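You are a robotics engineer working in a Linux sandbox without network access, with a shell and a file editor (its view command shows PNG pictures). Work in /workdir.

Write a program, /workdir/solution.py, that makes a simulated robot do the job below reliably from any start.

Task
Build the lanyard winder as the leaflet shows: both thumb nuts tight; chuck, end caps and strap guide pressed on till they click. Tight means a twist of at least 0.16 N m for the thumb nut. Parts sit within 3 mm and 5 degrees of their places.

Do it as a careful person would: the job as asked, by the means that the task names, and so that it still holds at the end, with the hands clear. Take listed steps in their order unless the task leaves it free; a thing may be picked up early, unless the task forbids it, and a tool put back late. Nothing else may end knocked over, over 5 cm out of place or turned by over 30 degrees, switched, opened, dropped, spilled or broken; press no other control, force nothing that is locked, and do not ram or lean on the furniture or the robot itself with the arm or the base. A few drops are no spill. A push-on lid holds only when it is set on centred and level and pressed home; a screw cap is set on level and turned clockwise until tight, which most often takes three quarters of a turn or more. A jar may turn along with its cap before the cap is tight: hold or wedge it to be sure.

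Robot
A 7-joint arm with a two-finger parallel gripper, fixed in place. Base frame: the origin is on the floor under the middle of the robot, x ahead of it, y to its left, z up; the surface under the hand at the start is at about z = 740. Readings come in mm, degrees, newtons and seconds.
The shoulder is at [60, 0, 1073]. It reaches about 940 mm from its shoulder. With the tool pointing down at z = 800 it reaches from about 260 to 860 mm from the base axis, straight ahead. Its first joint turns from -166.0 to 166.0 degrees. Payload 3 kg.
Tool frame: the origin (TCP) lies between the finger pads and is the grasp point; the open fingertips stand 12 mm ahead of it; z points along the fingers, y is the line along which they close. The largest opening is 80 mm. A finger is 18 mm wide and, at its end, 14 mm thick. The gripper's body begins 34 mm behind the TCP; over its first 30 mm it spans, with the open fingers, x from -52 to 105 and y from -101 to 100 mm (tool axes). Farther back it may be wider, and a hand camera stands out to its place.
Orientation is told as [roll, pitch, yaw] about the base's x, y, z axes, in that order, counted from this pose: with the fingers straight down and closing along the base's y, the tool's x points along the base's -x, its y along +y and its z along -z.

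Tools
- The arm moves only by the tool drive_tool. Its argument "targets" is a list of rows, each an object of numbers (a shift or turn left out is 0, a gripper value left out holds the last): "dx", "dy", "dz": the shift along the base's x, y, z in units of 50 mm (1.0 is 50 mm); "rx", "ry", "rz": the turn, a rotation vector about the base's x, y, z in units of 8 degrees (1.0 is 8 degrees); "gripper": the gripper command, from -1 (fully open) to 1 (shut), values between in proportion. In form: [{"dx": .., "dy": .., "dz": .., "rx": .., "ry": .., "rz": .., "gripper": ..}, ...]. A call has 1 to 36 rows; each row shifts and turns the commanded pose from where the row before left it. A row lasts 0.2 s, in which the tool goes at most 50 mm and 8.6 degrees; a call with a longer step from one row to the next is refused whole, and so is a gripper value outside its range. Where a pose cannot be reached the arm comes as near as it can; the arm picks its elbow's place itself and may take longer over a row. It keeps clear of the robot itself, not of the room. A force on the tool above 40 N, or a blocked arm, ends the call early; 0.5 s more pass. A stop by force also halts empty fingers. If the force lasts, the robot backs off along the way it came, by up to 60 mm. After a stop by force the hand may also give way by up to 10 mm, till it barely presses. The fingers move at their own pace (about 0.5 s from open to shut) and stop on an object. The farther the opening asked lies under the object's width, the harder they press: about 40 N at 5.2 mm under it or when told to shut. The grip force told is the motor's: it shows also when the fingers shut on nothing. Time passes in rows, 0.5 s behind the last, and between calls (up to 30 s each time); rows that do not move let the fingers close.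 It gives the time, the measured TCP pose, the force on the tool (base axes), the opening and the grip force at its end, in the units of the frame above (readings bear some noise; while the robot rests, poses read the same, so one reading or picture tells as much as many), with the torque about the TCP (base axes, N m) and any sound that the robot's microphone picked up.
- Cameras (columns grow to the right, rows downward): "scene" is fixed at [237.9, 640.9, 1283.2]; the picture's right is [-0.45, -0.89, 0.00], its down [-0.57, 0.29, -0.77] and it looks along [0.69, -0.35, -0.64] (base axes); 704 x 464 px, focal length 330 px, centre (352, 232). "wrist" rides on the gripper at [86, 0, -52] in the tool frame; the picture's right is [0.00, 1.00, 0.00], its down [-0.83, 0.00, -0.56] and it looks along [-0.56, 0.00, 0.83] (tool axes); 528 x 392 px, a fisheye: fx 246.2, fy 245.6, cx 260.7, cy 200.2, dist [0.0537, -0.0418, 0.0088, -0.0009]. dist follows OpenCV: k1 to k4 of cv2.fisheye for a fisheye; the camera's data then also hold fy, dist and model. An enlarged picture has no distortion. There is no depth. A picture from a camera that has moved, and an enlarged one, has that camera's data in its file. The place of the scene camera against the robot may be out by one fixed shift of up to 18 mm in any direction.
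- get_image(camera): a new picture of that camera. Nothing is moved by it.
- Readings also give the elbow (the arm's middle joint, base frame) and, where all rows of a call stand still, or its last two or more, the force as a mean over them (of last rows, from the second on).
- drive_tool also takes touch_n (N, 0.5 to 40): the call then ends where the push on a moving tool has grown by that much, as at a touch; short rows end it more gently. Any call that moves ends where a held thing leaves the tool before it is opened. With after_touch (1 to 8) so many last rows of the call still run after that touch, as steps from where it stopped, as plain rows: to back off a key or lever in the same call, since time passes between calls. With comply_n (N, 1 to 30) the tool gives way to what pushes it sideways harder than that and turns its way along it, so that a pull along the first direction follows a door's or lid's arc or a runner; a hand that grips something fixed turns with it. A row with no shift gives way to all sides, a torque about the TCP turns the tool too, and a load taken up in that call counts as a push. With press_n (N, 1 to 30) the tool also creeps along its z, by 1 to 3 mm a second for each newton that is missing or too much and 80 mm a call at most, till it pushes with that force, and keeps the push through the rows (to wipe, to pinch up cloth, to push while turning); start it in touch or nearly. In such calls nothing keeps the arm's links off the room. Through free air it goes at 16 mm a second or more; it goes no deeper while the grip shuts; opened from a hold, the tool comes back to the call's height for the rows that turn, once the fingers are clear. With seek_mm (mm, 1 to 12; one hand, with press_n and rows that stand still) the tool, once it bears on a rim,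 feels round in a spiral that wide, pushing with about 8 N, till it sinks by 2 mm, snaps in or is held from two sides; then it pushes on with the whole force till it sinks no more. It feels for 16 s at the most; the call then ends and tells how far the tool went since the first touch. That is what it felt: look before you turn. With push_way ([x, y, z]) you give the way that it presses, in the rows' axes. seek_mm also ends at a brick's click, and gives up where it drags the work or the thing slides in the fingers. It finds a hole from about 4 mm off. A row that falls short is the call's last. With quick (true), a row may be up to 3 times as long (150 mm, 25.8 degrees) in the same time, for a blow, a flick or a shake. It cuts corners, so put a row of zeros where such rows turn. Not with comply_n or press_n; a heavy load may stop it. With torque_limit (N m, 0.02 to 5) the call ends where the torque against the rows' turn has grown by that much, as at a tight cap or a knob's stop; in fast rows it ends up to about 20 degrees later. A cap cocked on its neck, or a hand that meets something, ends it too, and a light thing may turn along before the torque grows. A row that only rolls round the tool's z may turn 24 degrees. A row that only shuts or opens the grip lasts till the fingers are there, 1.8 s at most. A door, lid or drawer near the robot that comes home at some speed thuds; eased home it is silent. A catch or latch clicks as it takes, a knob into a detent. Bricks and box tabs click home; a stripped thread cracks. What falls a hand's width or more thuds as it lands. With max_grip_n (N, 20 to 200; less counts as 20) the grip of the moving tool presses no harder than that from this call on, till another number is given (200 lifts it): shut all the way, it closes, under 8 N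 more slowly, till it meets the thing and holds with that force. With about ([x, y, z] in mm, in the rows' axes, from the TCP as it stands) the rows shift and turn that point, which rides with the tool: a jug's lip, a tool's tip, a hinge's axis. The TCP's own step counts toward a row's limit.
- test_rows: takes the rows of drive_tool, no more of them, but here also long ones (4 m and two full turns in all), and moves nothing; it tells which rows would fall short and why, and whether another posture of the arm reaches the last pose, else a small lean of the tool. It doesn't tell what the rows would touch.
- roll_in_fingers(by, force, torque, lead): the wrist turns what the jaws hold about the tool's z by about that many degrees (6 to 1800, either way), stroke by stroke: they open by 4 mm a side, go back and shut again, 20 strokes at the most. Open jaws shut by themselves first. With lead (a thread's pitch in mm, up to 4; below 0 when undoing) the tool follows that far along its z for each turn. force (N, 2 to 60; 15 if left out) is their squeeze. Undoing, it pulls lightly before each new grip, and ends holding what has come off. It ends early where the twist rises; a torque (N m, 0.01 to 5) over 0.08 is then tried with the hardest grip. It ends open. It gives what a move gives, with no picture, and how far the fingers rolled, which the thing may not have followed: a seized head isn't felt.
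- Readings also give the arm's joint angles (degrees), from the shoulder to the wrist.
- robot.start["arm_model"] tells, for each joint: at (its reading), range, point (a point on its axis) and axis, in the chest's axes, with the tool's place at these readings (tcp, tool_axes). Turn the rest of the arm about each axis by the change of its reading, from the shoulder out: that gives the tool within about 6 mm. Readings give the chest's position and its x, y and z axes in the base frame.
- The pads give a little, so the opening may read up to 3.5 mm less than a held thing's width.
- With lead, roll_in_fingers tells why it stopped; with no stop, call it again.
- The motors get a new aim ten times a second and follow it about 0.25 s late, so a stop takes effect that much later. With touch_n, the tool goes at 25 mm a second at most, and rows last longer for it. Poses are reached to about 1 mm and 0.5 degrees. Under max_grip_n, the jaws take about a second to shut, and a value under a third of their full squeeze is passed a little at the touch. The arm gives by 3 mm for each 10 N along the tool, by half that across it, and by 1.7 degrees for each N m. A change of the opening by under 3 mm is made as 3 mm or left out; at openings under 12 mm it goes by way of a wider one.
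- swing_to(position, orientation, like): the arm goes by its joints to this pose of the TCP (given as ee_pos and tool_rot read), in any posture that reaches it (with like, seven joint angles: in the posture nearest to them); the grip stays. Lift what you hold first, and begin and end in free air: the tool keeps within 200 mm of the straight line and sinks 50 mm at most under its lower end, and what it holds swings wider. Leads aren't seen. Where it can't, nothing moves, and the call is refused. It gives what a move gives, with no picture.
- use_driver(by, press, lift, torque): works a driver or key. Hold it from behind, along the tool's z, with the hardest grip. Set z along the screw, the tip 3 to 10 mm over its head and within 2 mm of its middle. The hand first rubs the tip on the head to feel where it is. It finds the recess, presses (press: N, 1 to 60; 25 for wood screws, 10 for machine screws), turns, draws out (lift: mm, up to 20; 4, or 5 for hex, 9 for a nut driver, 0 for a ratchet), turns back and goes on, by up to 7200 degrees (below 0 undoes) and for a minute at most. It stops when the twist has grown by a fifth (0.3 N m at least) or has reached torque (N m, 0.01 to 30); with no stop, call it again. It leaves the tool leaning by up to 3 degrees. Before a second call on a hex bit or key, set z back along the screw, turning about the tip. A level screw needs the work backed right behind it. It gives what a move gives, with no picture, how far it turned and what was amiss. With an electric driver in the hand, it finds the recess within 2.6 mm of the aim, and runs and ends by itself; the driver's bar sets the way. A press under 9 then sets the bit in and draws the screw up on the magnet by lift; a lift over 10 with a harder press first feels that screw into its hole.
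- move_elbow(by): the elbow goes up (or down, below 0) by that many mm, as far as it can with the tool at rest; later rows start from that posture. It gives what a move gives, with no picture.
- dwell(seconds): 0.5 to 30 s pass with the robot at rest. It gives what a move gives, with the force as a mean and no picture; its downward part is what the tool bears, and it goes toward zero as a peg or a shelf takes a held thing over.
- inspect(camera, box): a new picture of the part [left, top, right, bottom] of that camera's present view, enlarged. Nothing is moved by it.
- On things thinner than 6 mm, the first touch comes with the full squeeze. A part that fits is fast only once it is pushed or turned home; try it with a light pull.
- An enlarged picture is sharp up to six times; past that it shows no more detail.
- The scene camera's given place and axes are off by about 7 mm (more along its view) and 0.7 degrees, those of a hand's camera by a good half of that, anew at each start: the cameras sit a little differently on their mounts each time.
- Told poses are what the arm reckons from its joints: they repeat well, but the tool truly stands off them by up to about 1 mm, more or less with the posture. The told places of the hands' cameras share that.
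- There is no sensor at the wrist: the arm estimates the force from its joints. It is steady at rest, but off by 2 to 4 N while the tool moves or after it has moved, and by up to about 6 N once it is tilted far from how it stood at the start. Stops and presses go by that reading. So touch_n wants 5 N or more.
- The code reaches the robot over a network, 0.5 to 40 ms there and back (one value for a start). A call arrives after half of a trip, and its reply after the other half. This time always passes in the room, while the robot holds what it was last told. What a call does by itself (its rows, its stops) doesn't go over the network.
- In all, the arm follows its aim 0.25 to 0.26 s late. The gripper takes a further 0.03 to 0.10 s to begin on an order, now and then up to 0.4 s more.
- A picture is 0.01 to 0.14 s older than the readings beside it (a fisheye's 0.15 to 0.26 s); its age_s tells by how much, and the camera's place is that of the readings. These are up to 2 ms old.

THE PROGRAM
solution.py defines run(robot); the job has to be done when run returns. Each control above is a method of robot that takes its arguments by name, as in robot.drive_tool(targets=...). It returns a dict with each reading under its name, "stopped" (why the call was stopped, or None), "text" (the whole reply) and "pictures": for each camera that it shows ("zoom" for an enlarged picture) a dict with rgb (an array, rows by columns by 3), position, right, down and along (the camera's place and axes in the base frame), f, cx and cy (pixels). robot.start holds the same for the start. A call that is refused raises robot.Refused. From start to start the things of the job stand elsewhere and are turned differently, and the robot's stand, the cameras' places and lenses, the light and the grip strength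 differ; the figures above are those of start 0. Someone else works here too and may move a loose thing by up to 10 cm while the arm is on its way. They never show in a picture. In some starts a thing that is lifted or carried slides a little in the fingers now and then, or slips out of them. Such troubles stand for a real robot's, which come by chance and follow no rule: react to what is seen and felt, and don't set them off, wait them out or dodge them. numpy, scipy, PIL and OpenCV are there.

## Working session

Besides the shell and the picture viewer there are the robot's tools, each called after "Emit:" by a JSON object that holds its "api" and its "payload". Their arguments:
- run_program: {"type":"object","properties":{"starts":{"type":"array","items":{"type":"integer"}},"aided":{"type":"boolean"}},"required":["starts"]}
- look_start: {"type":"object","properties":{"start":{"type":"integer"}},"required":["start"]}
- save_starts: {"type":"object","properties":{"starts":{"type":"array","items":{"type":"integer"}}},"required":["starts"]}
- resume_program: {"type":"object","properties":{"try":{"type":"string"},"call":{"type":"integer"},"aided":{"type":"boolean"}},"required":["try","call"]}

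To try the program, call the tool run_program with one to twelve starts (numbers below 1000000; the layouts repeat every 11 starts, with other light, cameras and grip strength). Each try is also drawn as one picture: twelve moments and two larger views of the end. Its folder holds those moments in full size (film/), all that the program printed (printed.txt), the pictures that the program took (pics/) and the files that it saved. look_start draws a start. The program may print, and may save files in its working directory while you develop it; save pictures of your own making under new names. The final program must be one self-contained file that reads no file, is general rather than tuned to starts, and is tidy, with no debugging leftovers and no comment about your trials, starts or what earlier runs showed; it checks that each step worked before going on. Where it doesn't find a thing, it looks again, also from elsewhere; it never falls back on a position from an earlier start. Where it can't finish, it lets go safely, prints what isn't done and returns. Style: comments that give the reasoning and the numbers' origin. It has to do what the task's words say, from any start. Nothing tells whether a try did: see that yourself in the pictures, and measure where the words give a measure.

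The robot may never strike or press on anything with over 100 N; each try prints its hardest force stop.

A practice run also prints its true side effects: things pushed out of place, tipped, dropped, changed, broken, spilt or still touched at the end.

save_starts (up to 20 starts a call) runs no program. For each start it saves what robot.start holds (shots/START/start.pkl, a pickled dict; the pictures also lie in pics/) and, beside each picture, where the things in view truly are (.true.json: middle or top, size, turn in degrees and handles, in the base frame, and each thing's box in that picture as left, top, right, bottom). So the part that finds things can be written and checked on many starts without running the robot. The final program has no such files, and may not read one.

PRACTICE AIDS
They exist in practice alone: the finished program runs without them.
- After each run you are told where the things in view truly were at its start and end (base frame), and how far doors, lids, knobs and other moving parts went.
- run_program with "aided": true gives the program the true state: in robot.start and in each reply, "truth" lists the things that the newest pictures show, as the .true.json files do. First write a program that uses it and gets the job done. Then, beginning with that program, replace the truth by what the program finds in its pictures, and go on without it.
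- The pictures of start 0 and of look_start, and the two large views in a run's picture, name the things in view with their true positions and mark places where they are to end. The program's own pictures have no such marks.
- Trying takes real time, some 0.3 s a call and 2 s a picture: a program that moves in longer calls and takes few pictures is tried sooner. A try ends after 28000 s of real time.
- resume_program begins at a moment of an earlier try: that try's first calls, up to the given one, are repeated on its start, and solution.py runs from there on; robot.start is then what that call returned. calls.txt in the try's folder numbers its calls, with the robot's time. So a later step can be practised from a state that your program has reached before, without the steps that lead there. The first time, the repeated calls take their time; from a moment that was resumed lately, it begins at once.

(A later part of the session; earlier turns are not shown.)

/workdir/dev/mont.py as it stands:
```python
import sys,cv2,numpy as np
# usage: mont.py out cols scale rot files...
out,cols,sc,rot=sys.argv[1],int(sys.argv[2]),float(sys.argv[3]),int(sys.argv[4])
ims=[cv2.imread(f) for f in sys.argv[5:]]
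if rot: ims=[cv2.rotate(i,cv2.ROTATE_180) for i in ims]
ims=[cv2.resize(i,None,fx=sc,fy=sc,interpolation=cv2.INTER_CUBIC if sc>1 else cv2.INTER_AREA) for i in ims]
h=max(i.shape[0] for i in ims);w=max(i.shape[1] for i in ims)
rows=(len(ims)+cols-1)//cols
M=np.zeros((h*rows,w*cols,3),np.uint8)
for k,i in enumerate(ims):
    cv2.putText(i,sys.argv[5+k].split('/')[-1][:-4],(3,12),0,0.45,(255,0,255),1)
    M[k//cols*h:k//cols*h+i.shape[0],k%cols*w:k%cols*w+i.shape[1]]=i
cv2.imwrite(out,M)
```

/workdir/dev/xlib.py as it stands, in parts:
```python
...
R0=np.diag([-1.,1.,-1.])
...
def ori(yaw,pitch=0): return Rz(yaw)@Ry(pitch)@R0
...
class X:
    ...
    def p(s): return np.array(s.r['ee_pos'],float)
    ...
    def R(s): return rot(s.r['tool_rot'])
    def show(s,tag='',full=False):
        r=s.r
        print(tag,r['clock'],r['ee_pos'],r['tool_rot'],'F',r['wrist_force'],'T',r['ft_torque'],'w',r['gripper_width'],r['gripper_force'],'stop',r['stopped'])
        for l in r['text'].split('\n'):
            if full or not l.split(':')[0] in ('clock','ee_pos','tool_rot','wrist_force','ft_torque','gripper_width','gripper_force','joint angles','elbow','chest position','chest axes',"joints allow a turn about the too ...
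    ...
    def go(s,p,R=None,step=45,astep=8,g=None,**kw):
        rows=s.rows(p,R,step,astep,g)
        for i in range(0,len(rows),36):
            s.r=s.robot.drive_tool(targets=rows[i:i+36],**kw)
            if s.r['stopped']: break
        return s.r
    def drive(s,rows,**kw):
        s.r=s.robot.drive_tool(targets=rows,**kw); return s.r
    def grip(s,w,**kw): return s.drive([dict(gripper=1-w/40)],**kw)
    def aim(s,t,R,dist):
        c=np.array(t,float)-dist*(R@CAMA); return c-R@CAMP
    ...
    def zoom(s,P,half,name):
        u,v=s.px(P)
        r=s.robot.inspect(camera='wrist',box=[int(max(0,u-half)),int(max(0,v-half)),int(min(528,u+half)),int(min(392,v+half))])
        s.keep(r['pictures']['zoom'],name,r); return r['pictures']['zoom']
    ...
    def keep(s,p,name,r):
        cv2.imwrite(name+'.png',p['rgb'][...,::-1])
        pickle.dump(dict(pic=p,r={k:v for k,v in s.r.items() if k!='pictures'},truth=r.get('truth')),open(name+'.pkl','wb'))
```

```bash
cd /workdir/runs/004_start6; cut -c1-200 printed.txt | head -60; python3 ../../dev/mont.py ../../v/a.png 4 0.9 1 bush{0,1,2}.png nut1.png white{0,1,2}.png nut2.png blue{0,1,2}.png nut0.png crank{0,1,2}.png cap2.png;  python3 ../../dev/mont.py ../../v/b.png 4 0.9 1 roller{0,1,2}.png cap1.png strap{0,1,2,3}.png chuck{0,2,3}.png cap0.png
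```

```text
bush0 3.0 [420.8, 195.1, 849.9] [-0.1, 0.1, 0.0] F [-0.3, -0.7, 0.3] T [0.27, -0.16, 0.16] w 80.0 0.1 stop None
bush1 4.4 [477.7, 195.2, 847.0] [0.2, 30.1, 0.4] F [0.1, 0.7, 0.0] T [0.0, -0.17, -0.08] w 80.0 0.1 stop None
bush2 8.3 [339.7, 194.2, 847.1] [0.1, -28.3, -0.2] F [0.5, -0.7, 0.4] T [0.05, -0.1, 0.15] w 80.0 0.0 stop None
white0 12.4 [450.0, 230.3, 924.5] [0.8, -15.4, -0.1] F [0.4, -1.9, -1.0] T [0.06, -0.16, 0.05] w 80.0 0.3 stop None
     | out of reach, approached as far as the arm can: row 1 (row 1: joint 5, 6 at its end (1 is at the shoulder); short by 31.0 mm and 4.0 degrees)
white1 13.2 [452.1, 230.3, 922.3] [0.7, -15.3, -0.1] F [1.3, -2.1, -0.2] T [0.06, 0.08, 0.13] w 80.0 0.0 stop None
     | out of reach, approached as far as the arm can: row 1 (row 1: joint 5, 6 at its end (1 is at the shoulder); short by 30.0 mm and 7.0 degrees)
white2 14.2 [487.9, 270.7, 854.6] [0.3, -27.3, -0.4] F [0.1, -0.5, -2.0] T [0.03, -0.08, 0.13] w 80.0 0.0 stop None
blue0 16.9 [486.2, 278.8, 925.0] [0.4, -20.4, 0.0] F [1.1, -0.2, -1.6] T [0.05, -0.09, 0.09] w 80.0 0.0 stop None
     | out of reach, approached as far as the arm can: row 1 (row 1: joint 5, 6 at its end (1 is at the shoulder); short by 20.0 mm and 6.0 degrees)
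blue1 17.6 [485.8, 279.4, 924.0] [0.9, -20.1, -0.1] F [0.2, -1.4, 0.4] T [0.19, 0.06, 0.01] w 80.0 0.0 stop None
     | out of reach, approached as far as the arm can: row 1 (row 1: joint 5, 6 at its end (1 is at the shoulder); short by 12.0 mm and 7.0 degrees)
blue2 18.8 [401.0, 302.1, 858.2] [-0.2, -28.0, -0.1] F [1.8, -0.9, -2.2] T [0.05, -0.12, 0.18] w 80.0 0.3 stop None
crank0 21.5 [481.3, 321.3, 926.7] [-1.5, -21.6, 12.0] F [-0.1, -0.2, -1.0] T [0.02, -0.24, 0.24] w 80.0 0.1 stop None
     | out of reach, approached as far as the arm can: row 1 (row 1: joint 5, 6 at its end (1 is at the shoulder); short by 30.0 mm and 5.0 degrees)
crank1 22.3 [483.3, 321.1, 925.5] [-1.5, -21.6, 12.4] F [0.5, -0.3, -0.8] T [-0.08, -0.27, 0.22] w 80.0 0.0 stop None
     | out of reach, approached as far as the arm can: row 1 (row 1: joint 5, 6 at its end (1 is at the shoulder); short by 39.0 mm and 8.0 degrees)
crank2 23.7 [592.9, 345.1, 896.3] [-0.1, -24.2, 25.5] F [0.1, -1.2, -0.2] T [0.04, 0.01, 0.06] w 80.0 0.0 stop None
     | out of reach, approached as far as the arm can: row 4 (row 4: joint 5, 6 at its end (1 is at the shoulder); short by 40.0 mm and 5.0 degrees)
roller0 29.0 [518.2, -36.2, 895.2] [1.2, -11.5, 9.9] F [1.8, -1.7, -1.1] T [0.28, 0.15, 0.19] w 80.0 0.1 stop None
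     | out of reach, approached as far as the arm can: row 2 (row 2: joint 5, 6 at its end (1 is at the shoulder); short by 30.0 mm and 2.0 degrees)
roller1 29.8 [518.0, -38.8, 895.0] [1.2, -11.5, 9.9] F [1.0, 0.0, -0.2] T [0.08, 0.0, 0.12] w 80.0 0.0 stop None
     | out of reach, approached as far as the arm can: row 1 (row 1: joint 5, 6 at its end (1 is at the shoulder); short by 41.0 mm and 7.0 degrees)
roller2 31.8 [389.1, -297.9, 857.2] [-0.3, -28.3, 0.3] F [2.0, -0.8, -0.7] T [0.06, 0.24, -0.04] w 80.0 0.0 stop None
nut0 34.5 [382.2, -290.0, 910.0] [-0.9, -14.2, -0.1] F [1.7, 0.8, -0.1] T [-0.17, -0.09, -0.02] w 80.0 0.0 stop None
     | out of reach, approached as far as the arm can: row 1 (row 1: joint 5, 6, 7 at its end (1 is at the shoulder); short by 7.0 mm and 2.0 degrees)
nut1 35.2 [382.1, -288.9, 908.2] [-0.7, -13.5, -0.1] F [-0.2, -0.5, -0.8] T [0.03, -0.25, -0.04] w 80.0 0.0 stop None
     | out of reach, approached as far as the arm can: row 1 (row 1: joint 5, 6, 7 at its end (1 is at the shoulder); short by 11.0 mm and 7.0 degrees)
nut2 36.4 [292.6, -285.1, 848.9] [-0.4, -28.1, 0.1] F [-0.2, 0.5, -0.4] T [0.15, -0.13, -0.11] w 80.0 0.0 stop None
cap0 39.4 [400.9, -261.9, 923.6] [-0.5, -14.7, -0.1] F [0.2, 0.4, -0.9] T [0.1, -0.08, 0.15] w 80.0 0.0 stop None
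     | out of reach, approached as far as the arm can: row 1 (row 1: joint 5, 6 at its end (1 is at the shoulder); short by 25.0 mm and 3.0 degrees)
cap1 40.2 [402.6, -260.6, 922.6] [-0.5, -14.7, -0.1] F [-0.4, -0.2, -1.3] T [0.11, -0.3, 0.07] w 80.0 0.1 stop None
     | out of reach, approached as far as the arm can: row 1 (row 1: joint 5, 6 at its end (1 is at the shoulder); short by 29.0 mm and 7.0 degrees)
cap2 41.3 [432.0, -238.4, 849.6] [-0.5, -27.9, 0.3] F [1.7, -0.4, -0.2] T [0.0, 0.07, 0.18] w 80.0 0.2 stop None
strap0 44.5 [496.5, -264.8, 928.6] [0.5, -19.6, -6.4] F [1.2, -1.0, -0.5] T [0.11, 0.01, 0.0] w 80.0 0.0 stop None
     | out of reach, approached as far as the arm can: row 1 (row 1: joint 5, 6 at its end (1 is at the shoulder); short by 39.0 mm and 6.0 degrees)
strap1 45.2 [496.5, -264.7, 928.7] [0.5, -19.6, -6.3] F [1.1, -1.0, -0.5] T [0.11, 0.0, 0.0] w 80.0 0.1 stop None
     | out of reach, approached as far as the arm can: row 1 (row 1: joint 5, 6 at its end (1 is at the shoulder); short by 30.0 mm and 7.0 degrees)
strap2 47.1 [577.1, -251.3, 896.7] [-1.1, -21.8, -49.8] F [1.9, 1.1, -1.6] T [-0.12, -0.05, -0.16] w 80.0 0.1 stop None
     | out of reach, approached as far as the arm can: row 6 (row 6: joint 5, 6 at its end (1 is at the shoulder); short by 6.0 mm and 3.0 degrees)
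strap3 48.7 [560.7, -298.1, 858.1] [-0.1, -25.2, -17.6] F [1.8, 0.7, -2.5] T [-0.09, -0.01, -0.03] w 80.0 0.0 stop None
strap4 50.1 [575.1, -327.7, 855.9] [-0.6, -25.6, 4.7] F [-0.3, -0.6, -0.1] T [0.06, -0.04, 0.16] w 80.0 0.0 stop None
     | out of reach, approached as far as the arm can: row 4 (row 4: joint 6, 7 at its end (1 is at the shoulder); short by 14.0 mm and 8.0 degrees)
chuck0 52.3 [569.4, -331.5, 866.2] [-1.3, -25.4, 4.0] F [1.5, -0.8, -0.3] T [0.11, 0.02, 0.23] w 80.0 0.0 stop None
     | out of reach, approached as far as the arm can: row 1 (row 1: joint 6, 7 at its end (1 is at the shoulder); short by 40.0 mm and 7.0 degrees)
chuck1 53.1 [568.6, -332.4, 866.2] [-1.5, -24.9, 3.6] F [3.1, 0.1, -2.3] T [0.08, 0.21, 0.06] w 80.0 0.0 stop None
     | out of reach, approached as far as the arm can: row 1 (row 1: joint 6, 7 at its end (1 is at the shoulder); short by 20.0 mm and 7.0 degrees)
chuck2 56.0 [532.1, -378.5, 859.9] [-0.1, -25.5, -75.9] F [-0.7, 0.9, 1.0] T [0.09, -0.16, 0.0] w 80.0 0.1 stop None
     | out of reach, approached as far as the arm can: row 11 (row 11: joint 5, 6 at its end (1 is at the shoulder); short by 5.0 mm and 8.0 degrees)
chuck3 58.5 [425.6, -460.4, 860.8] [-0.6, -25.0, -15.6] F [0.3, -1.8, -0.8] T [0.29, -0.02, 0.23] w 80.0 0.1 stop stopped in row 9: the force on the tool passed its limit at 40 N (the readings are fro
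     | out of reach, approached as far as the arm can: row 9 (row 9: joint 6, 7 at its end (1 is at the shoulder); short by 9.0 mm and 4.0 degrees)
     | the forearm leant on something, up to 26 N
     | stops so far: 1, the hardest at 40 N
     | stopped in row 9: the force on the tool passed its limit at 40 N (the readings are from after the stop); the commanded pose is now the measured one
chuck4 59.3 [427.8, -459.7, 862.1] [-0.7, -25.1, -15.1] F [2.5, -1.1, 0.4] T [0.03, 0.12, 0.13] w 80.0 0.1 stop stopped in row 1: the arm was blocked (forearm on something outside); the commanded pose
     | out of reach, approached as far as the arm can: row 1 (row 1: joint 6, 7 at its end (1 is at the shoulder); short by 6.0 mm and 4.0 degrees)
     | the forearm leant on something, up to 28 N
     | stops so far: 2, the hardest at 40 N
     | stopped in row 1: the arm was blocked (forearm on something outside); the commanded pose is now the measured one
```

View /workdir/v/a.png

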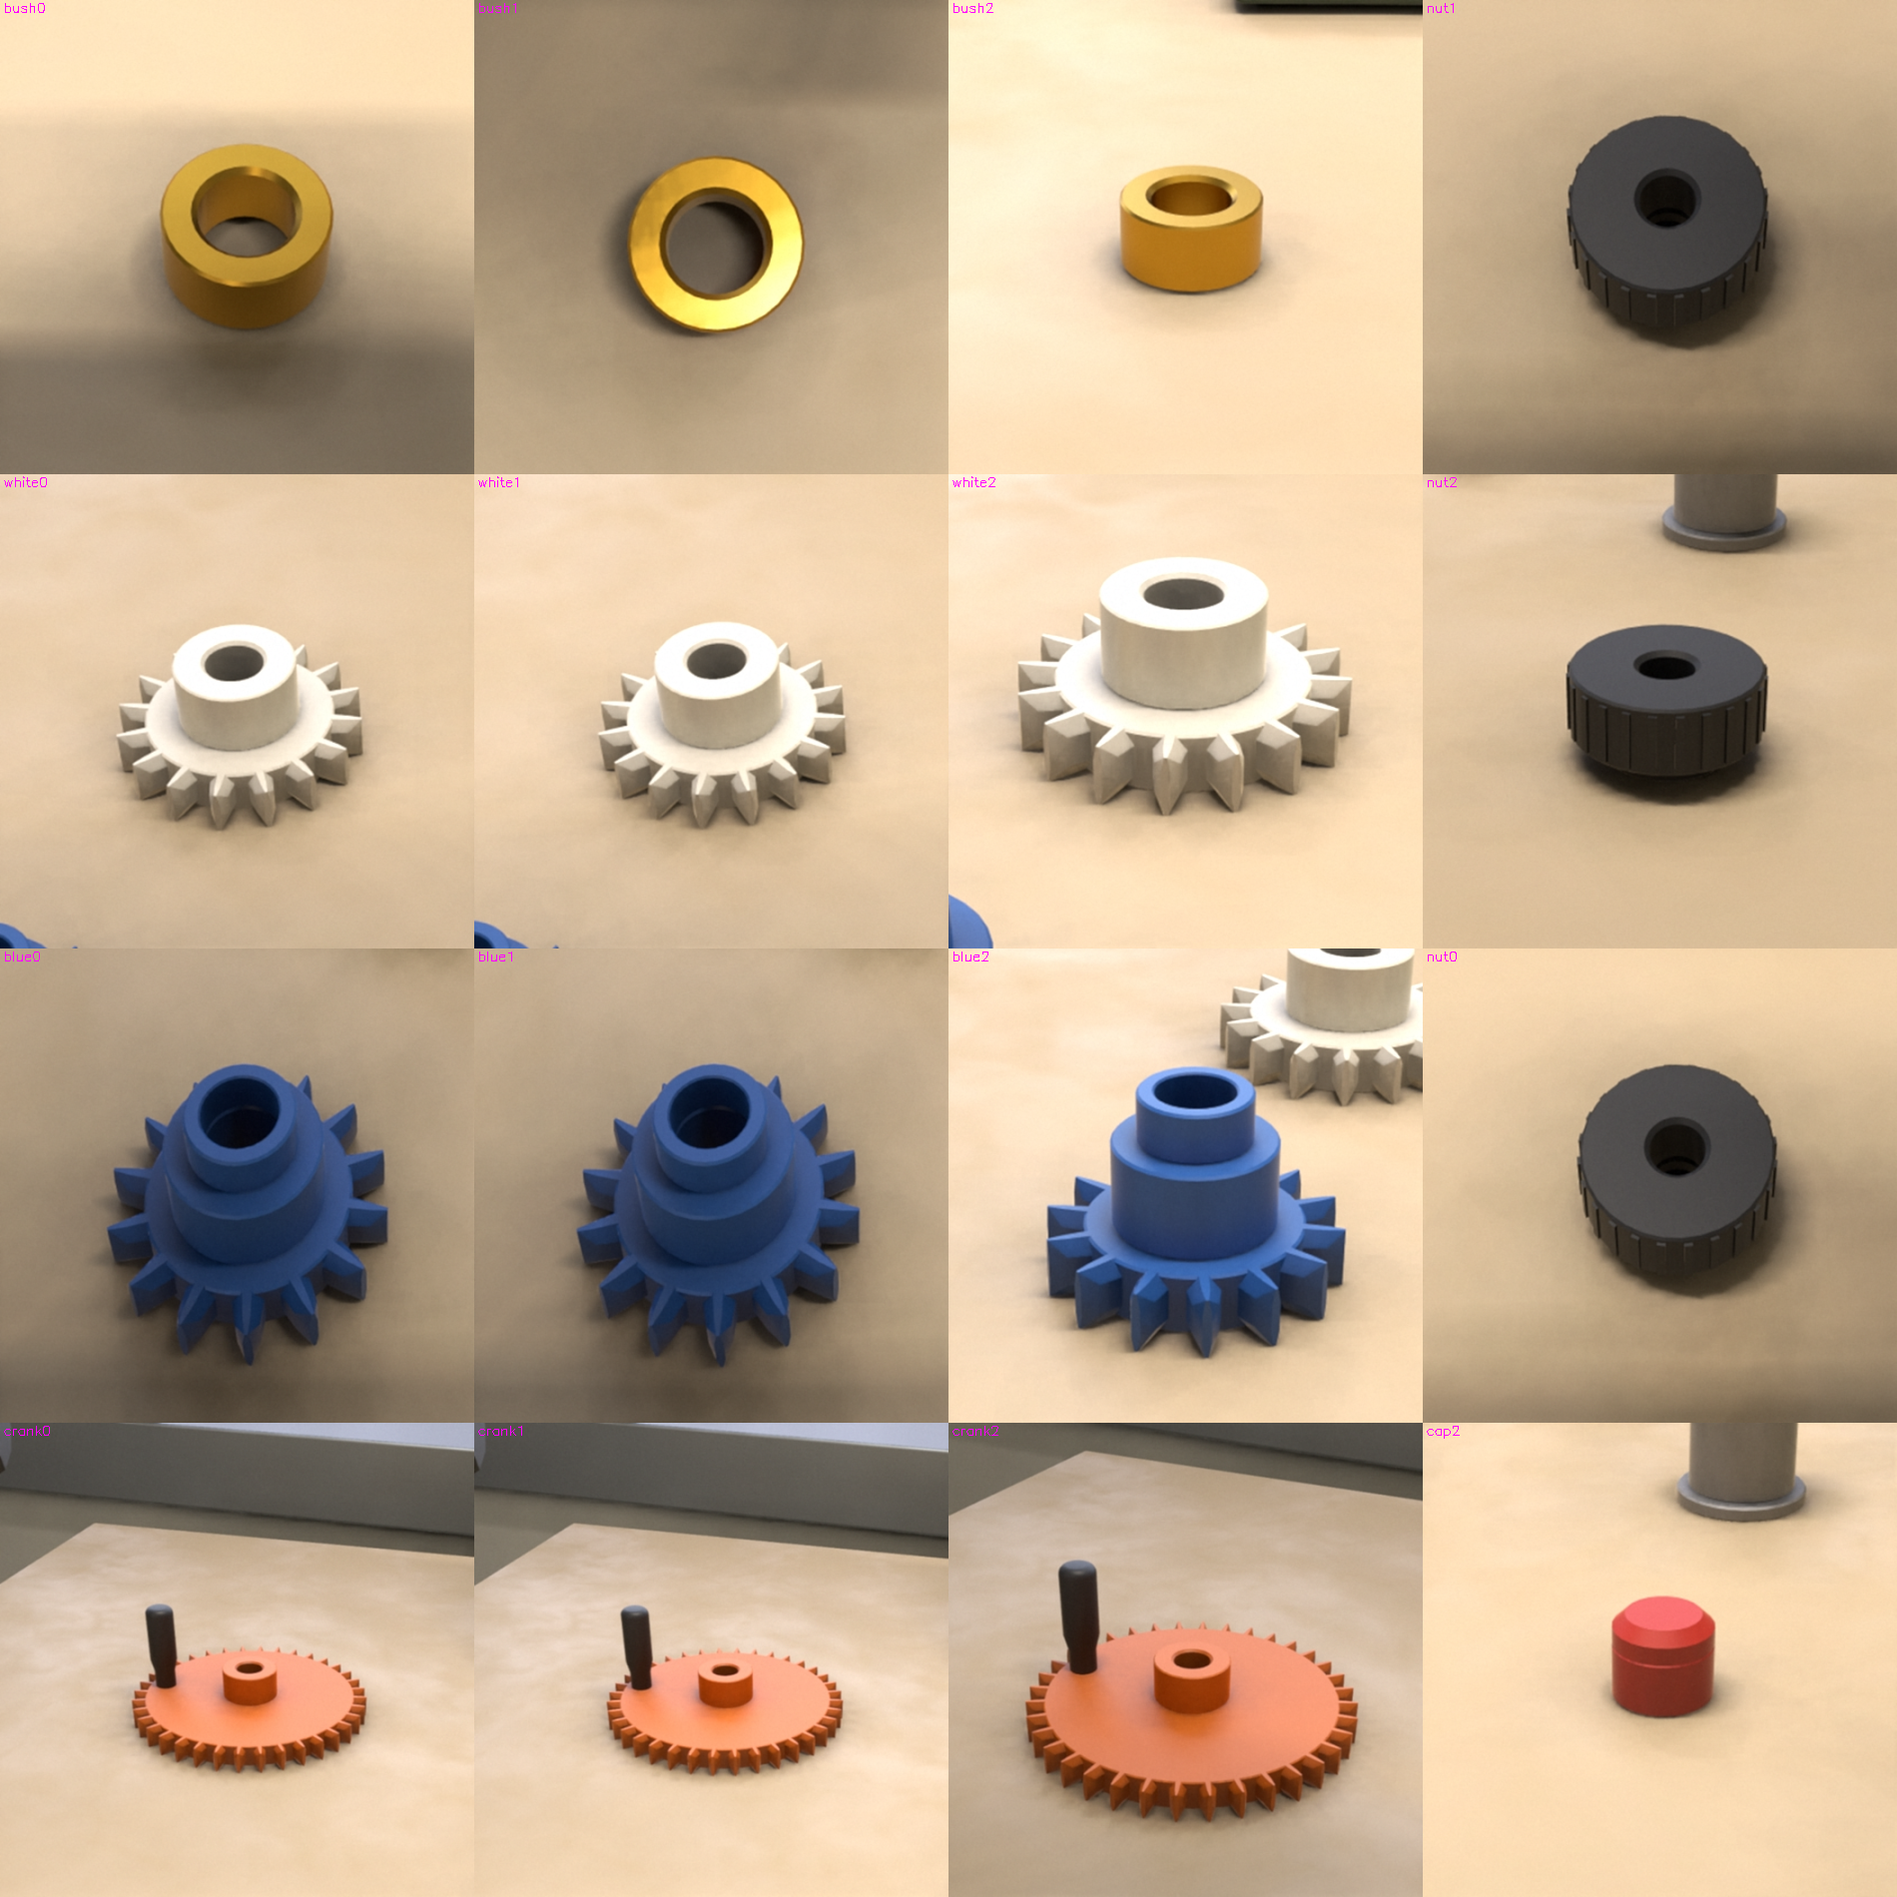

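View /workdir/v/b.png

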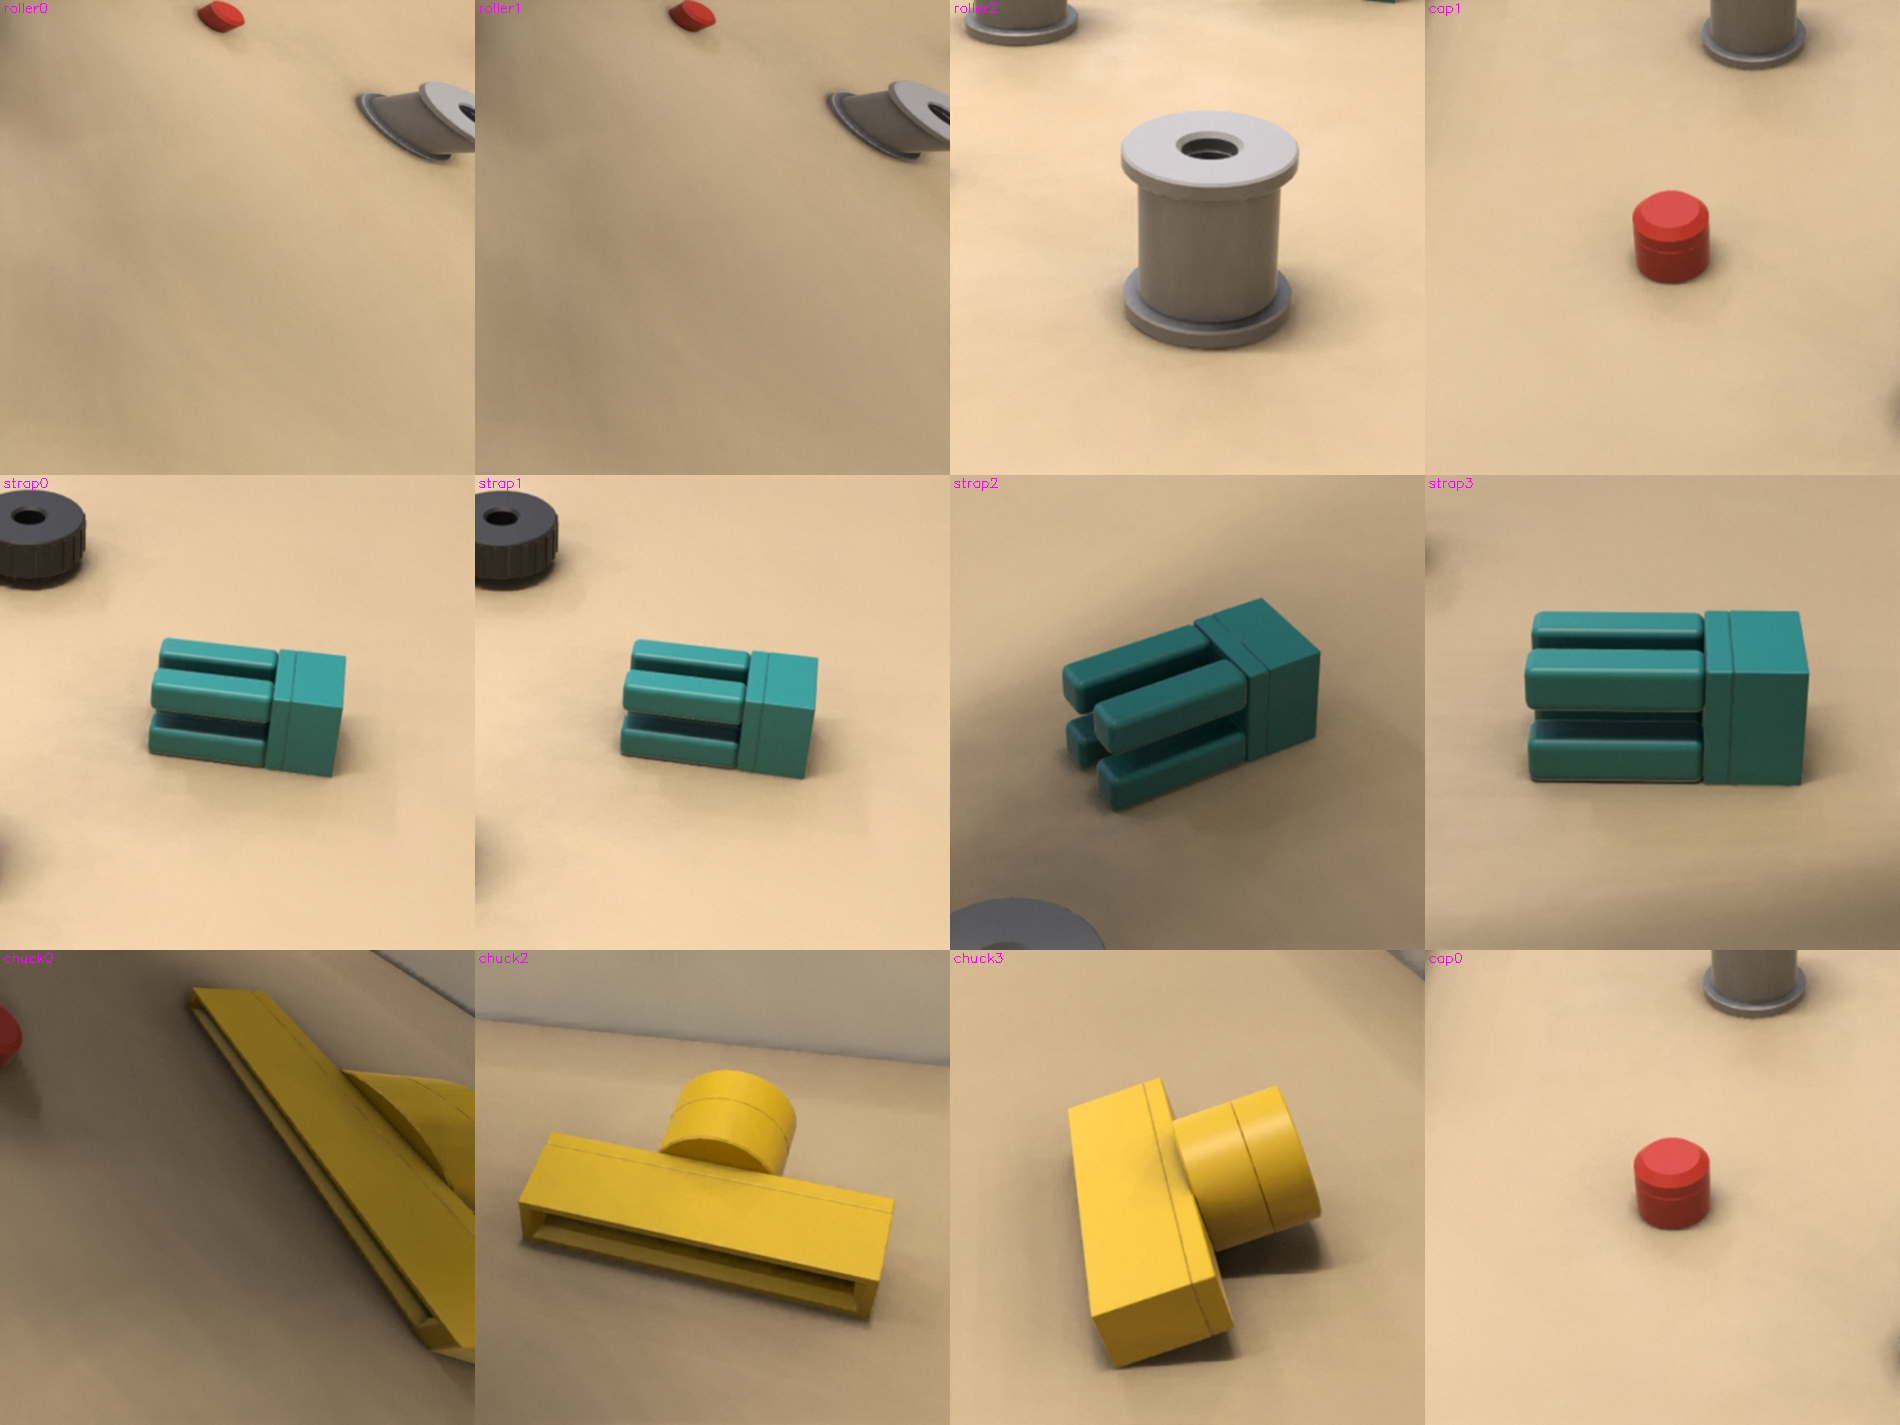

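```bash
cd /workdir
cat > dev/meas.py <<'EOF'
import numpy as np, cv2, pickle
from scipy.spatial.transform import Rotation as Rot
from scipy.optimize import least_squares
from scipy.ndimage import map_coordinates
class Cam:
    def __init__(s,f):
        d=pickle.load(open(f,'rb')); p=d['pic']; s.d=d; s.rgb=p['rgb']; s.f=p['f']; s.c=np.array([p['cx'],p['cy']])
        M=np.array([p['right'],p['down'],p['along']]).T; u,_,v=np.linalg.svd(M); s.R0=u@v; s.p0=np.array(p['position']); s.set(np.zeros(6))
        s.im=cv2.GaussianBlur(np.sqrt(s.rgb.astype(np.float32)+8)*16,(0,0),0.8)
    def set(s,d,off=np.zeros(3)):
        s.p=s.p0+s.R0@d[:3]+off; s.R=s.R0@Rot.from_rotvec(d[3:],degrees=True).as_matrix()
    def proj(s,P):
        v=(P-s.p)@s.R; return v[...,:2]/v[...,2:]*s.f+s.c
    def back(s,uv,z):
        d=s.R@np.r_[(np.array(uv)-s.c)/s.f,1]; return s.p+d*(z-s.p[2])/d[2]
def tri(obs):
    A=np.zeros((3,3));b=np.zeros(3)
    for c,uv in obs:
        d=c.R@np.r_[(np.array(uv)-c.c)/c.f,1]; d/=np.linalg.norm(d); M=np.eye(3)-np.outer(d,d); A+=M;b+=M@c.p
    return np.linalg.solve(A,b)
EOF
cat > dev/m1.py <<'EOF'
from meas import *
C=[Cam(f'../runs/003_start6/plate{k}.pkl') for k in range(10)]
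pos={0:(0,0),2:(1,0),4:(2,0),1:(0,1),3:(1,1),5:(2,1),7:(0,2),9:(1,2),8:(2,2)}
def o(k,x,y): return (k,(527-(x-528*pos[k][0]),527-(y-528*pos[k][1])))
O=dict(A=[o(0,74,207),o(2,608,192),o(4,1211,101),o(8,1121,1307)],
B=[o(0,387,208),o(2,910,194),o(4,1406,286),o(8,1439,1309)],
C=[o(4,1535,446),o(5,1142,649)],
D1=[o(1,117,796),o(3,655,699),o(5,1146,682),o(9,654,1429)],
D2=[o(1,232,606),o(3,770,608),o(5,1395,624),o(7,162,1175),o(9,762,1177)],
D3=[o(1,337,797),o(3,871,700),o(5,1270,812),o(7,281,1374),o(9,866,1431)],
S=[o(1,414,706),o(3,947,737),o(5,1522,843),o(7,292,1168),o(9,957,1209)],
cor=[o(1,444,730),o(3,981,831),o(7,251,1196),o(9,990,1134)])
O['D1'].append(o(7,414,1241))
O['D1'],O['D3']=O['D1'][:-1]+[O['D3'][3]],O['D3'][:3]+[O['D3'][4],O['D1'][-1]]
def res(d):
    for c in C: c.set(d)
    r=[]
    for n,ob in O.items():
        P=tri([(C[k],uv) for k,uv in ob]); r+=[C[k].proj(P)-uv for k,uv in ob]
    return np.r_[np.ravel(r),d[:3]/3,d[3:]/0.3]
s=least_squares(res,np.zeros(6)); print(s.x, np.sqrt(np.mean(s.fun**2))); res(s.x)
for n,ob in O.items(): print(n,tri([(C[k],uv) for k,uv in ob]).round(2))
EOF
cd dev; python3 m1.py
```

```text
[  0.20786795  -1.48040408 -10.1750171   -0.06973794   0.34344414
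  -0.04916313] 3.100506165858689
A [620.77 122.88 802.08]
B [620.79  38.86 801.14]
C [614.97 -11.79 799.03]
D1 [588.33 -66.83 852.42]
D2 [650.11 -92.75 852.57]
D3 [ 588.11 -117.95  851.95]
S [ 650.35 -147.98  809.94]
cor [ 687.19 -169.91  751.05]
```

```bash
cd /workdir/dev; cat >> m1.py <<'EOF'
for n,ob in O.items():
    P=tri([(C[k],uv) for k,uv in ob]); print(n,[(k,(C[k].proj(P)-uv).round(1).tolist()) for k,uv in ob])
for c in C: print(c.f,c.c,c.p0,c.d['r']['ee_pos'])
EOF
python3 m1.py
```

```text
[  0.20786795  -1.48040408 -10.1750171   -0.06973794   0.34344414
  -0.04916313] 3.100506165858689
A [620.77 122.88 802.08]
B [620.79  38.86 801.14]
C [614.97 -11.79 799.03]
D1 [588.33 -66.83 852.42]
D2 [650.11 -92.75 852.57]
D3 [ 588.11 -117.95  851.95]
S [ 650.35 -147.98  809.94]
cor [ 687.19 -169.91  751.05]
A [(0, [2.4, -2.6]), (2, [2.3, 3.2]), (4, [-0.6, -1.9]), (8, [-3.3, 1.7])]
B [(0, [2.7, -2.9]), (2, [0.8, 3.1]), (4, [0.7, -2.3]), (8, [-2.6, 2.4])]
C [(4, [0.7, -0.9]), (5, [-0.5, 0.6])]
D1 [(1, [-8.1, -0.9]), (3, [1.1, -1.5]), (5, [3.5, 5.7]), (9, [-3.5, -1.6]), (7, [5.4, -2.5])]
D2 [(1, [-7.0, -1.0]), (3, [-0.3, -0.9]), (5, [4.4, 4.6]), (7, [5.4, -2.0]), (9, [-3.1, -0.9])]
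D3 [(1, [-7.0, -1.6]), (3, [0.3, -2.5]), (5, [4.9, 5.7]), (9, [-3.0, -0.5]), (7, [4.9, -0.5])]
S [(1, [-7.2, -0.5]), (3, [-0.7, -1.0]), (5, [5.7, 4.3]), (7, [4.1, -1.8]), (9, [-2.3, 0.6])]
cor [(1, [-3.4, -0.1]), (3, [1.4, 0.7]), (7, [2.8, -0.7]), (9, [-0.4, -2.3])]
941.0 [258.4 268.7] [474.5  67.8 995.5] [561.3, 68.1, 942.5]
940.1 [275.1 264.5] [ 472.7  -98.3 1026.8] [559.5, -98.2, 973.9]
941.9 [262.6 264.5] [396.1  71.1 914.2] [496.9, 70.5, 903.1]
941.9 [262.6 264.5] [ 396.3 -101.   943.9] [497.0, -100.9, 932.5]
941.9 [262.6 264.5] [525.4 -43.1 996.8] [581.4, 23.6, 944.0]
941.0 [270.9 268.7] [ 526.2 -213.  1026.1] [581.7, -145.4, 973.6]
941.9 [262.6 260.6] [526.9 182.6 997.2] [581.8, 116.0, 943.7]
941.0 [266.8 268.7] [ 525.6   11.  1026.1] [581.6, -55.0, 973.3]
941.9 [262.6 268.9] [ 601.5   69.7 1040.1] [650.4, 69.7, 951.1]
941.0 [270.9 268.7] [ 602.3  -99.6 1070.9] [650.6, -99.4, 981.9]
```

```bash
cd /workdir; cat >> dev/xlib.py <<'EOF'
    def dwell(s,t=0.5):
        s.r=s.robot.dwell(seconds=t); return s.r
    def box(s,b,name,cam='wrist'):
        r=s.robot.inspect(camera=cam,box=[int(v) for v in b]); s.keep(r['pictures']['zoom'],name,r); return r['pictures']['zoom']
    def szoom(s,P,half,name):
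        c=s.robot.start['pictures']['scene']; v=np.array(P,float)-c['position']
        u=c['cx']+c['f']*(v@c['right'])/(v@c['along']); w=c['cy']+c['f']*(v@c['down'])/(v@c['along'])
        return s.box([max(0,u-half*1.5),max(0,w-half),min(704,u+half*1.5),min(464,w+half)],name,'scene')
EOF
cat > dev/e3.py <<'EOF'
def run(robot):
    x=X(robot)
    k=0
    for yaw,pitch in [(0,0),(50,0),(-50,0),(-90,0),(0,30),(0,-15)]:
        R=ori(yaw,pitch)
        for t in ([620,60,780],[620,-105,810]):
            p=x.aim(t,R,260)
            x.go(p,R); print('target',p.round(1)); x.show('v%d'%k)
            for i in range(3 if k<3 else 1): x.dwell(); x.show('   d')
            x.zoom(t,70,'plate%d'%k); k+=1
    x.go([520,10,1050],ori(0)); x.dwell(); x.box([120,60,400,340],'leafA')
    x.go([520,200,1050],ori(-30)); x.dwell(); x.box([120,60,400,340],'leafB')
    x.go([520,-180,1050],ori(30)); x.dwell(); x.box([120,60,400,340],'leafC')
    x.go([400,250,950],ori(0)); x.dwell(); x.show('small steps')
    for d in [0.2,0.2,0.2,0.5,0.5,-0.5,-0.5,-0.2,1,-1,0,0]:
        x.drive([dict(dx=d/50)]); x.show(str(d))
    for yaw in (0,-34,56,-79):
        x.go([400,250,950],ori(yaw)); x.dwell(); x.szoom(x.p+[0,0,100],110,'hand%d'%yaw); print(x.r['joint angles'])
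    x.go([450,300,850],ori(0))
    for w in (80,40,22,0):
        x.grip(w); x.dwell(); x.show('w'); x.box([180,230,340,390],'fing%d'%w)
    x.grip(30); x.go([400,250,1000],ori(-34,60)); x.dwell(); x.szoom(x.p,60,'handtilt')
EOF
cat dev/xlib.py dev/e3.py > solution.py
```

```text
(no output)
```

Emit:
{"api": "run_program", "payload": {"starts": [6], "aided": true}}

```text
start 6: the program ran to its end; ended at 96 s after 94 calls; force stops 0; side effects: none; picture: runs/005_start6/film.png
truly, at the start (base frame, mm): brass bush middle [502.0, 55.0, 745.0], turned -63.0 degrees; brass bush middle [442.0, 195.0, 745.0], turned -32.0 degrees; brass bush middle [536.0, 440.0, 745.0], turned 87.0 degrees; crank wheel middle [738.0, 415.0, 765.0], turned -89.0 degrees; white gear middle [591.0, 271.0, 752.0], turned -50.0 degrees; blue gear middle [503.0, 303.0, 756.0], turned -21.0 degrees; guide roller middle [618.0, -254.0, 754.0], turned -125.0 degrees; guide roller middle [703.0, -219.0, 754.0], turned -65.0 degrees; guide roller middle [492.0, -298.0, 754.0], turned 122.0 degrees; thumb nut middle [737.0, -287.0, 747.0], turned 168.0 degrees; thumb nut middle [395.0, -285.0, 747.0], turned -8.0 degrees; card chuck middle [508.0, -488.0, 752.0], turned 81.0 degrees; end cap middle [535.0, -238.0, 747.0], turned -96.0 degrees; end cap middle [526.0, -388.0, 747.0], turned 156.0 degrees; strap guide middle [653.0, -328.0, 750.0], turned 72.0 degrees; winder base middle [620.0, 10.0, 795.0], turned -90.0 degrees
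truly, at the end (base frame, mm): brass bush middle [502.0, 55.0, 745.0], turned -63.0 degrees; brass bush middle [442.0, 195.0, 745.0], turned -32.0 degrees; brass bush middle [536.0, 440.0, 745.0], turned 87.0 degrees; crank wheel middle [738.0, 415.0, 765.0], turned -89.0 degrees; white gear middle [591.0, 271.0, 752.0], turned -50.0 degrees; blue gear middle [503.0, 303.0, 756.0], turned -21.0 degrees; guide roller middle [618.0, -254.0, 754.0], turned -125.0 degrees; guide roller middle [703.0, -219.0, 754.0], turned -65.0 degrees; guide roller middle [492.0, -298.0, 754.0], turned 122.0 degrees; thumb nut middle [737.0, -287.0, 747.0], turned 168.0 degrees; thumb nut middle [395.0, -285.0, 747.0], turned -8.0 degrees; card chuck middle [508.0, -488.0, 752.0], turned 81.0 degrees; strap guide middle [653.0, -328.0, 750.0], turned 72.0 degrees; winder base middle [620.0, 10.0, 795.0], turned -90.0 degrees
9, 0.1] w 80.0 0.1 stop None
   d 46.3 [519.2, -104.4, 952.5] [0.0, -15.0, 0.1] F [2.1, 0.0, -0.7] T [0.02, 0.15, 0.11] w 80.0 0.0 stop None
     | mean force: [2.11, -0.02, -0.75]
small steps 58.7 [399.6, 250.5, 949.8] [0.1, 0.2, -0.1] F [0.0, -1.5, 0.6] T [0.26, -0.37, 0.02] w 80.0 0.0 stop None
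     | mean force: [-0.03, -1.48, 0.59]
0.2 59.4 [399.6, 250.5, 949.8] [0.1, 0.2, -0.1] F [0.0, -1.6, 0.6] T [0.26, -0.36, 0.01] w 80.0 0.0 stop None
0.2 60.1 [399.6, 250.5, 949.8] [0.1, 0.2, -0.1] F [0.1, -1.6, 0.6] T [0.26, -0.36, 0.02] w 80.0 0.1 stop None
0.2 60.9 [400.7, 250.0, 949.8] [0.1, 0.3, -0.1] F [0.3, 0.5, -0.6] T [0.02, -0.26, 0.04] w 80.0 0.1 stop None
0.5 61.6 [400.6, 250.0, 949.9] [0.1, 0.2, -0.1] F [0.4, 0.6, -0.5] T [0.02, -0.25, 0.04] w 80.0 0.1 stop None
0.5 62.3 [400.6, 250.0, 949.9] [0.1, 0.2, -0.1] F [0.4, 0.5, -0.6] T [0.02, -0.25, 0.04] w 80.0 0.1 stop None
-0.5 63.0 [400.6, 250.0, 949.8] [0.1, 0.3, -0.1] F [0.4, 0.5, -0.5] T [0.02, -0.25, 0.04] w 80.0 0.1 stop None
-0.5 63.8 [400.6, 250.0, 949.9] [0.1, 0.2, -0.1] F [0.3, 0.6, -0.5] T [0.02, -0.26, 0.04] w 80.0 0.0 stop None
-0.2 64.5 [400.6, 250.0, 949.9] [0.1, 0.2, -0.1] F [0.4, 0.5, -0.6] T [0.03, -0.25, 0.04] w 80.0 0.1 stop None
1 65.2 [400.6, 250.0, 949.9] [0.1, 0.2, -0.1] F [0.3, 0.5, -0.6] T [0.02, -0.25, 0.04] w 80.0 0.1 stop None
-1 65.9 [400.6, 250.0, 949.9] [0.1, 0.2, -0.1] F [0.3, 0.6, -0.6] T [0.02, -0.25, 0.04] w 80.0 0.2 stop None
0 66.7 [400.6, 250.0, 949.9] [0.1, 0.2, -0.1] F [0.3, 0.6, -0.6] T [0.02, -0.25, 0.04] w 80.0 0.2 stop None
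     | mean force: [0.35, 0.54, -0.59]
0 67.4 [400.6, 250.0, 949.9] [0.1, 0.2, -0.1] F [0.3, 0.6, -0.6] T [0.02, -0.25, 0.04] w 80.0 0.1 stop None
     | mean force: [0.36, 0.53, -0.57]
[15.2, -11.2, 21.9, 150.6, 6.0, 39.7, 32.2]
[11.5, -11.4, 25.4, 150.4, 7.6, 40.3, 64.4]
[21.2, -10.7, 15.7, 150.2, 4.4, 40.4, -22.6]
[6.5, -12.1, 30.7, 150.4, 9.2, 40.4, 108.5]
w 85.2 [449.5, 300.6, 850.4] [0.0, 0.1, -0.2] F [1.5, 0.9, -0.4] T [-0.07, -0.08, 0.08] w 80.0 0.1 stop None
     | mean force: [1.46, 0.8, -0.37]
w 87.2 [449.4, 300.6, 850.4] [0.0, 0.1, -0.2] F [1.5, 0.8, -0.4] T [-0.07, -0.08, 0.08] w 40.0 0.0 stop None
     | mean force: [1.48, 0.79, -0.38]
w 89.2 [449.4, 300.6, 850.4] [0.0, 0.1, -0.2] F [1.5, 0.8, -0.4] T [-0.07, -0.08, 0.08] w 22.0 0.0 stop None
     | mean force: [1.49, 0.8, -0.39]
w 91.2 [449.4, 300.6, 850.4] [0.0, 0.1, -0.2] F [1.5, 0.8, -0.4] T [-0.06, -0.07, 0.08] w 0.0 26.1 stop None
     | mean force: [1.49, 0.79, -0.41]
```

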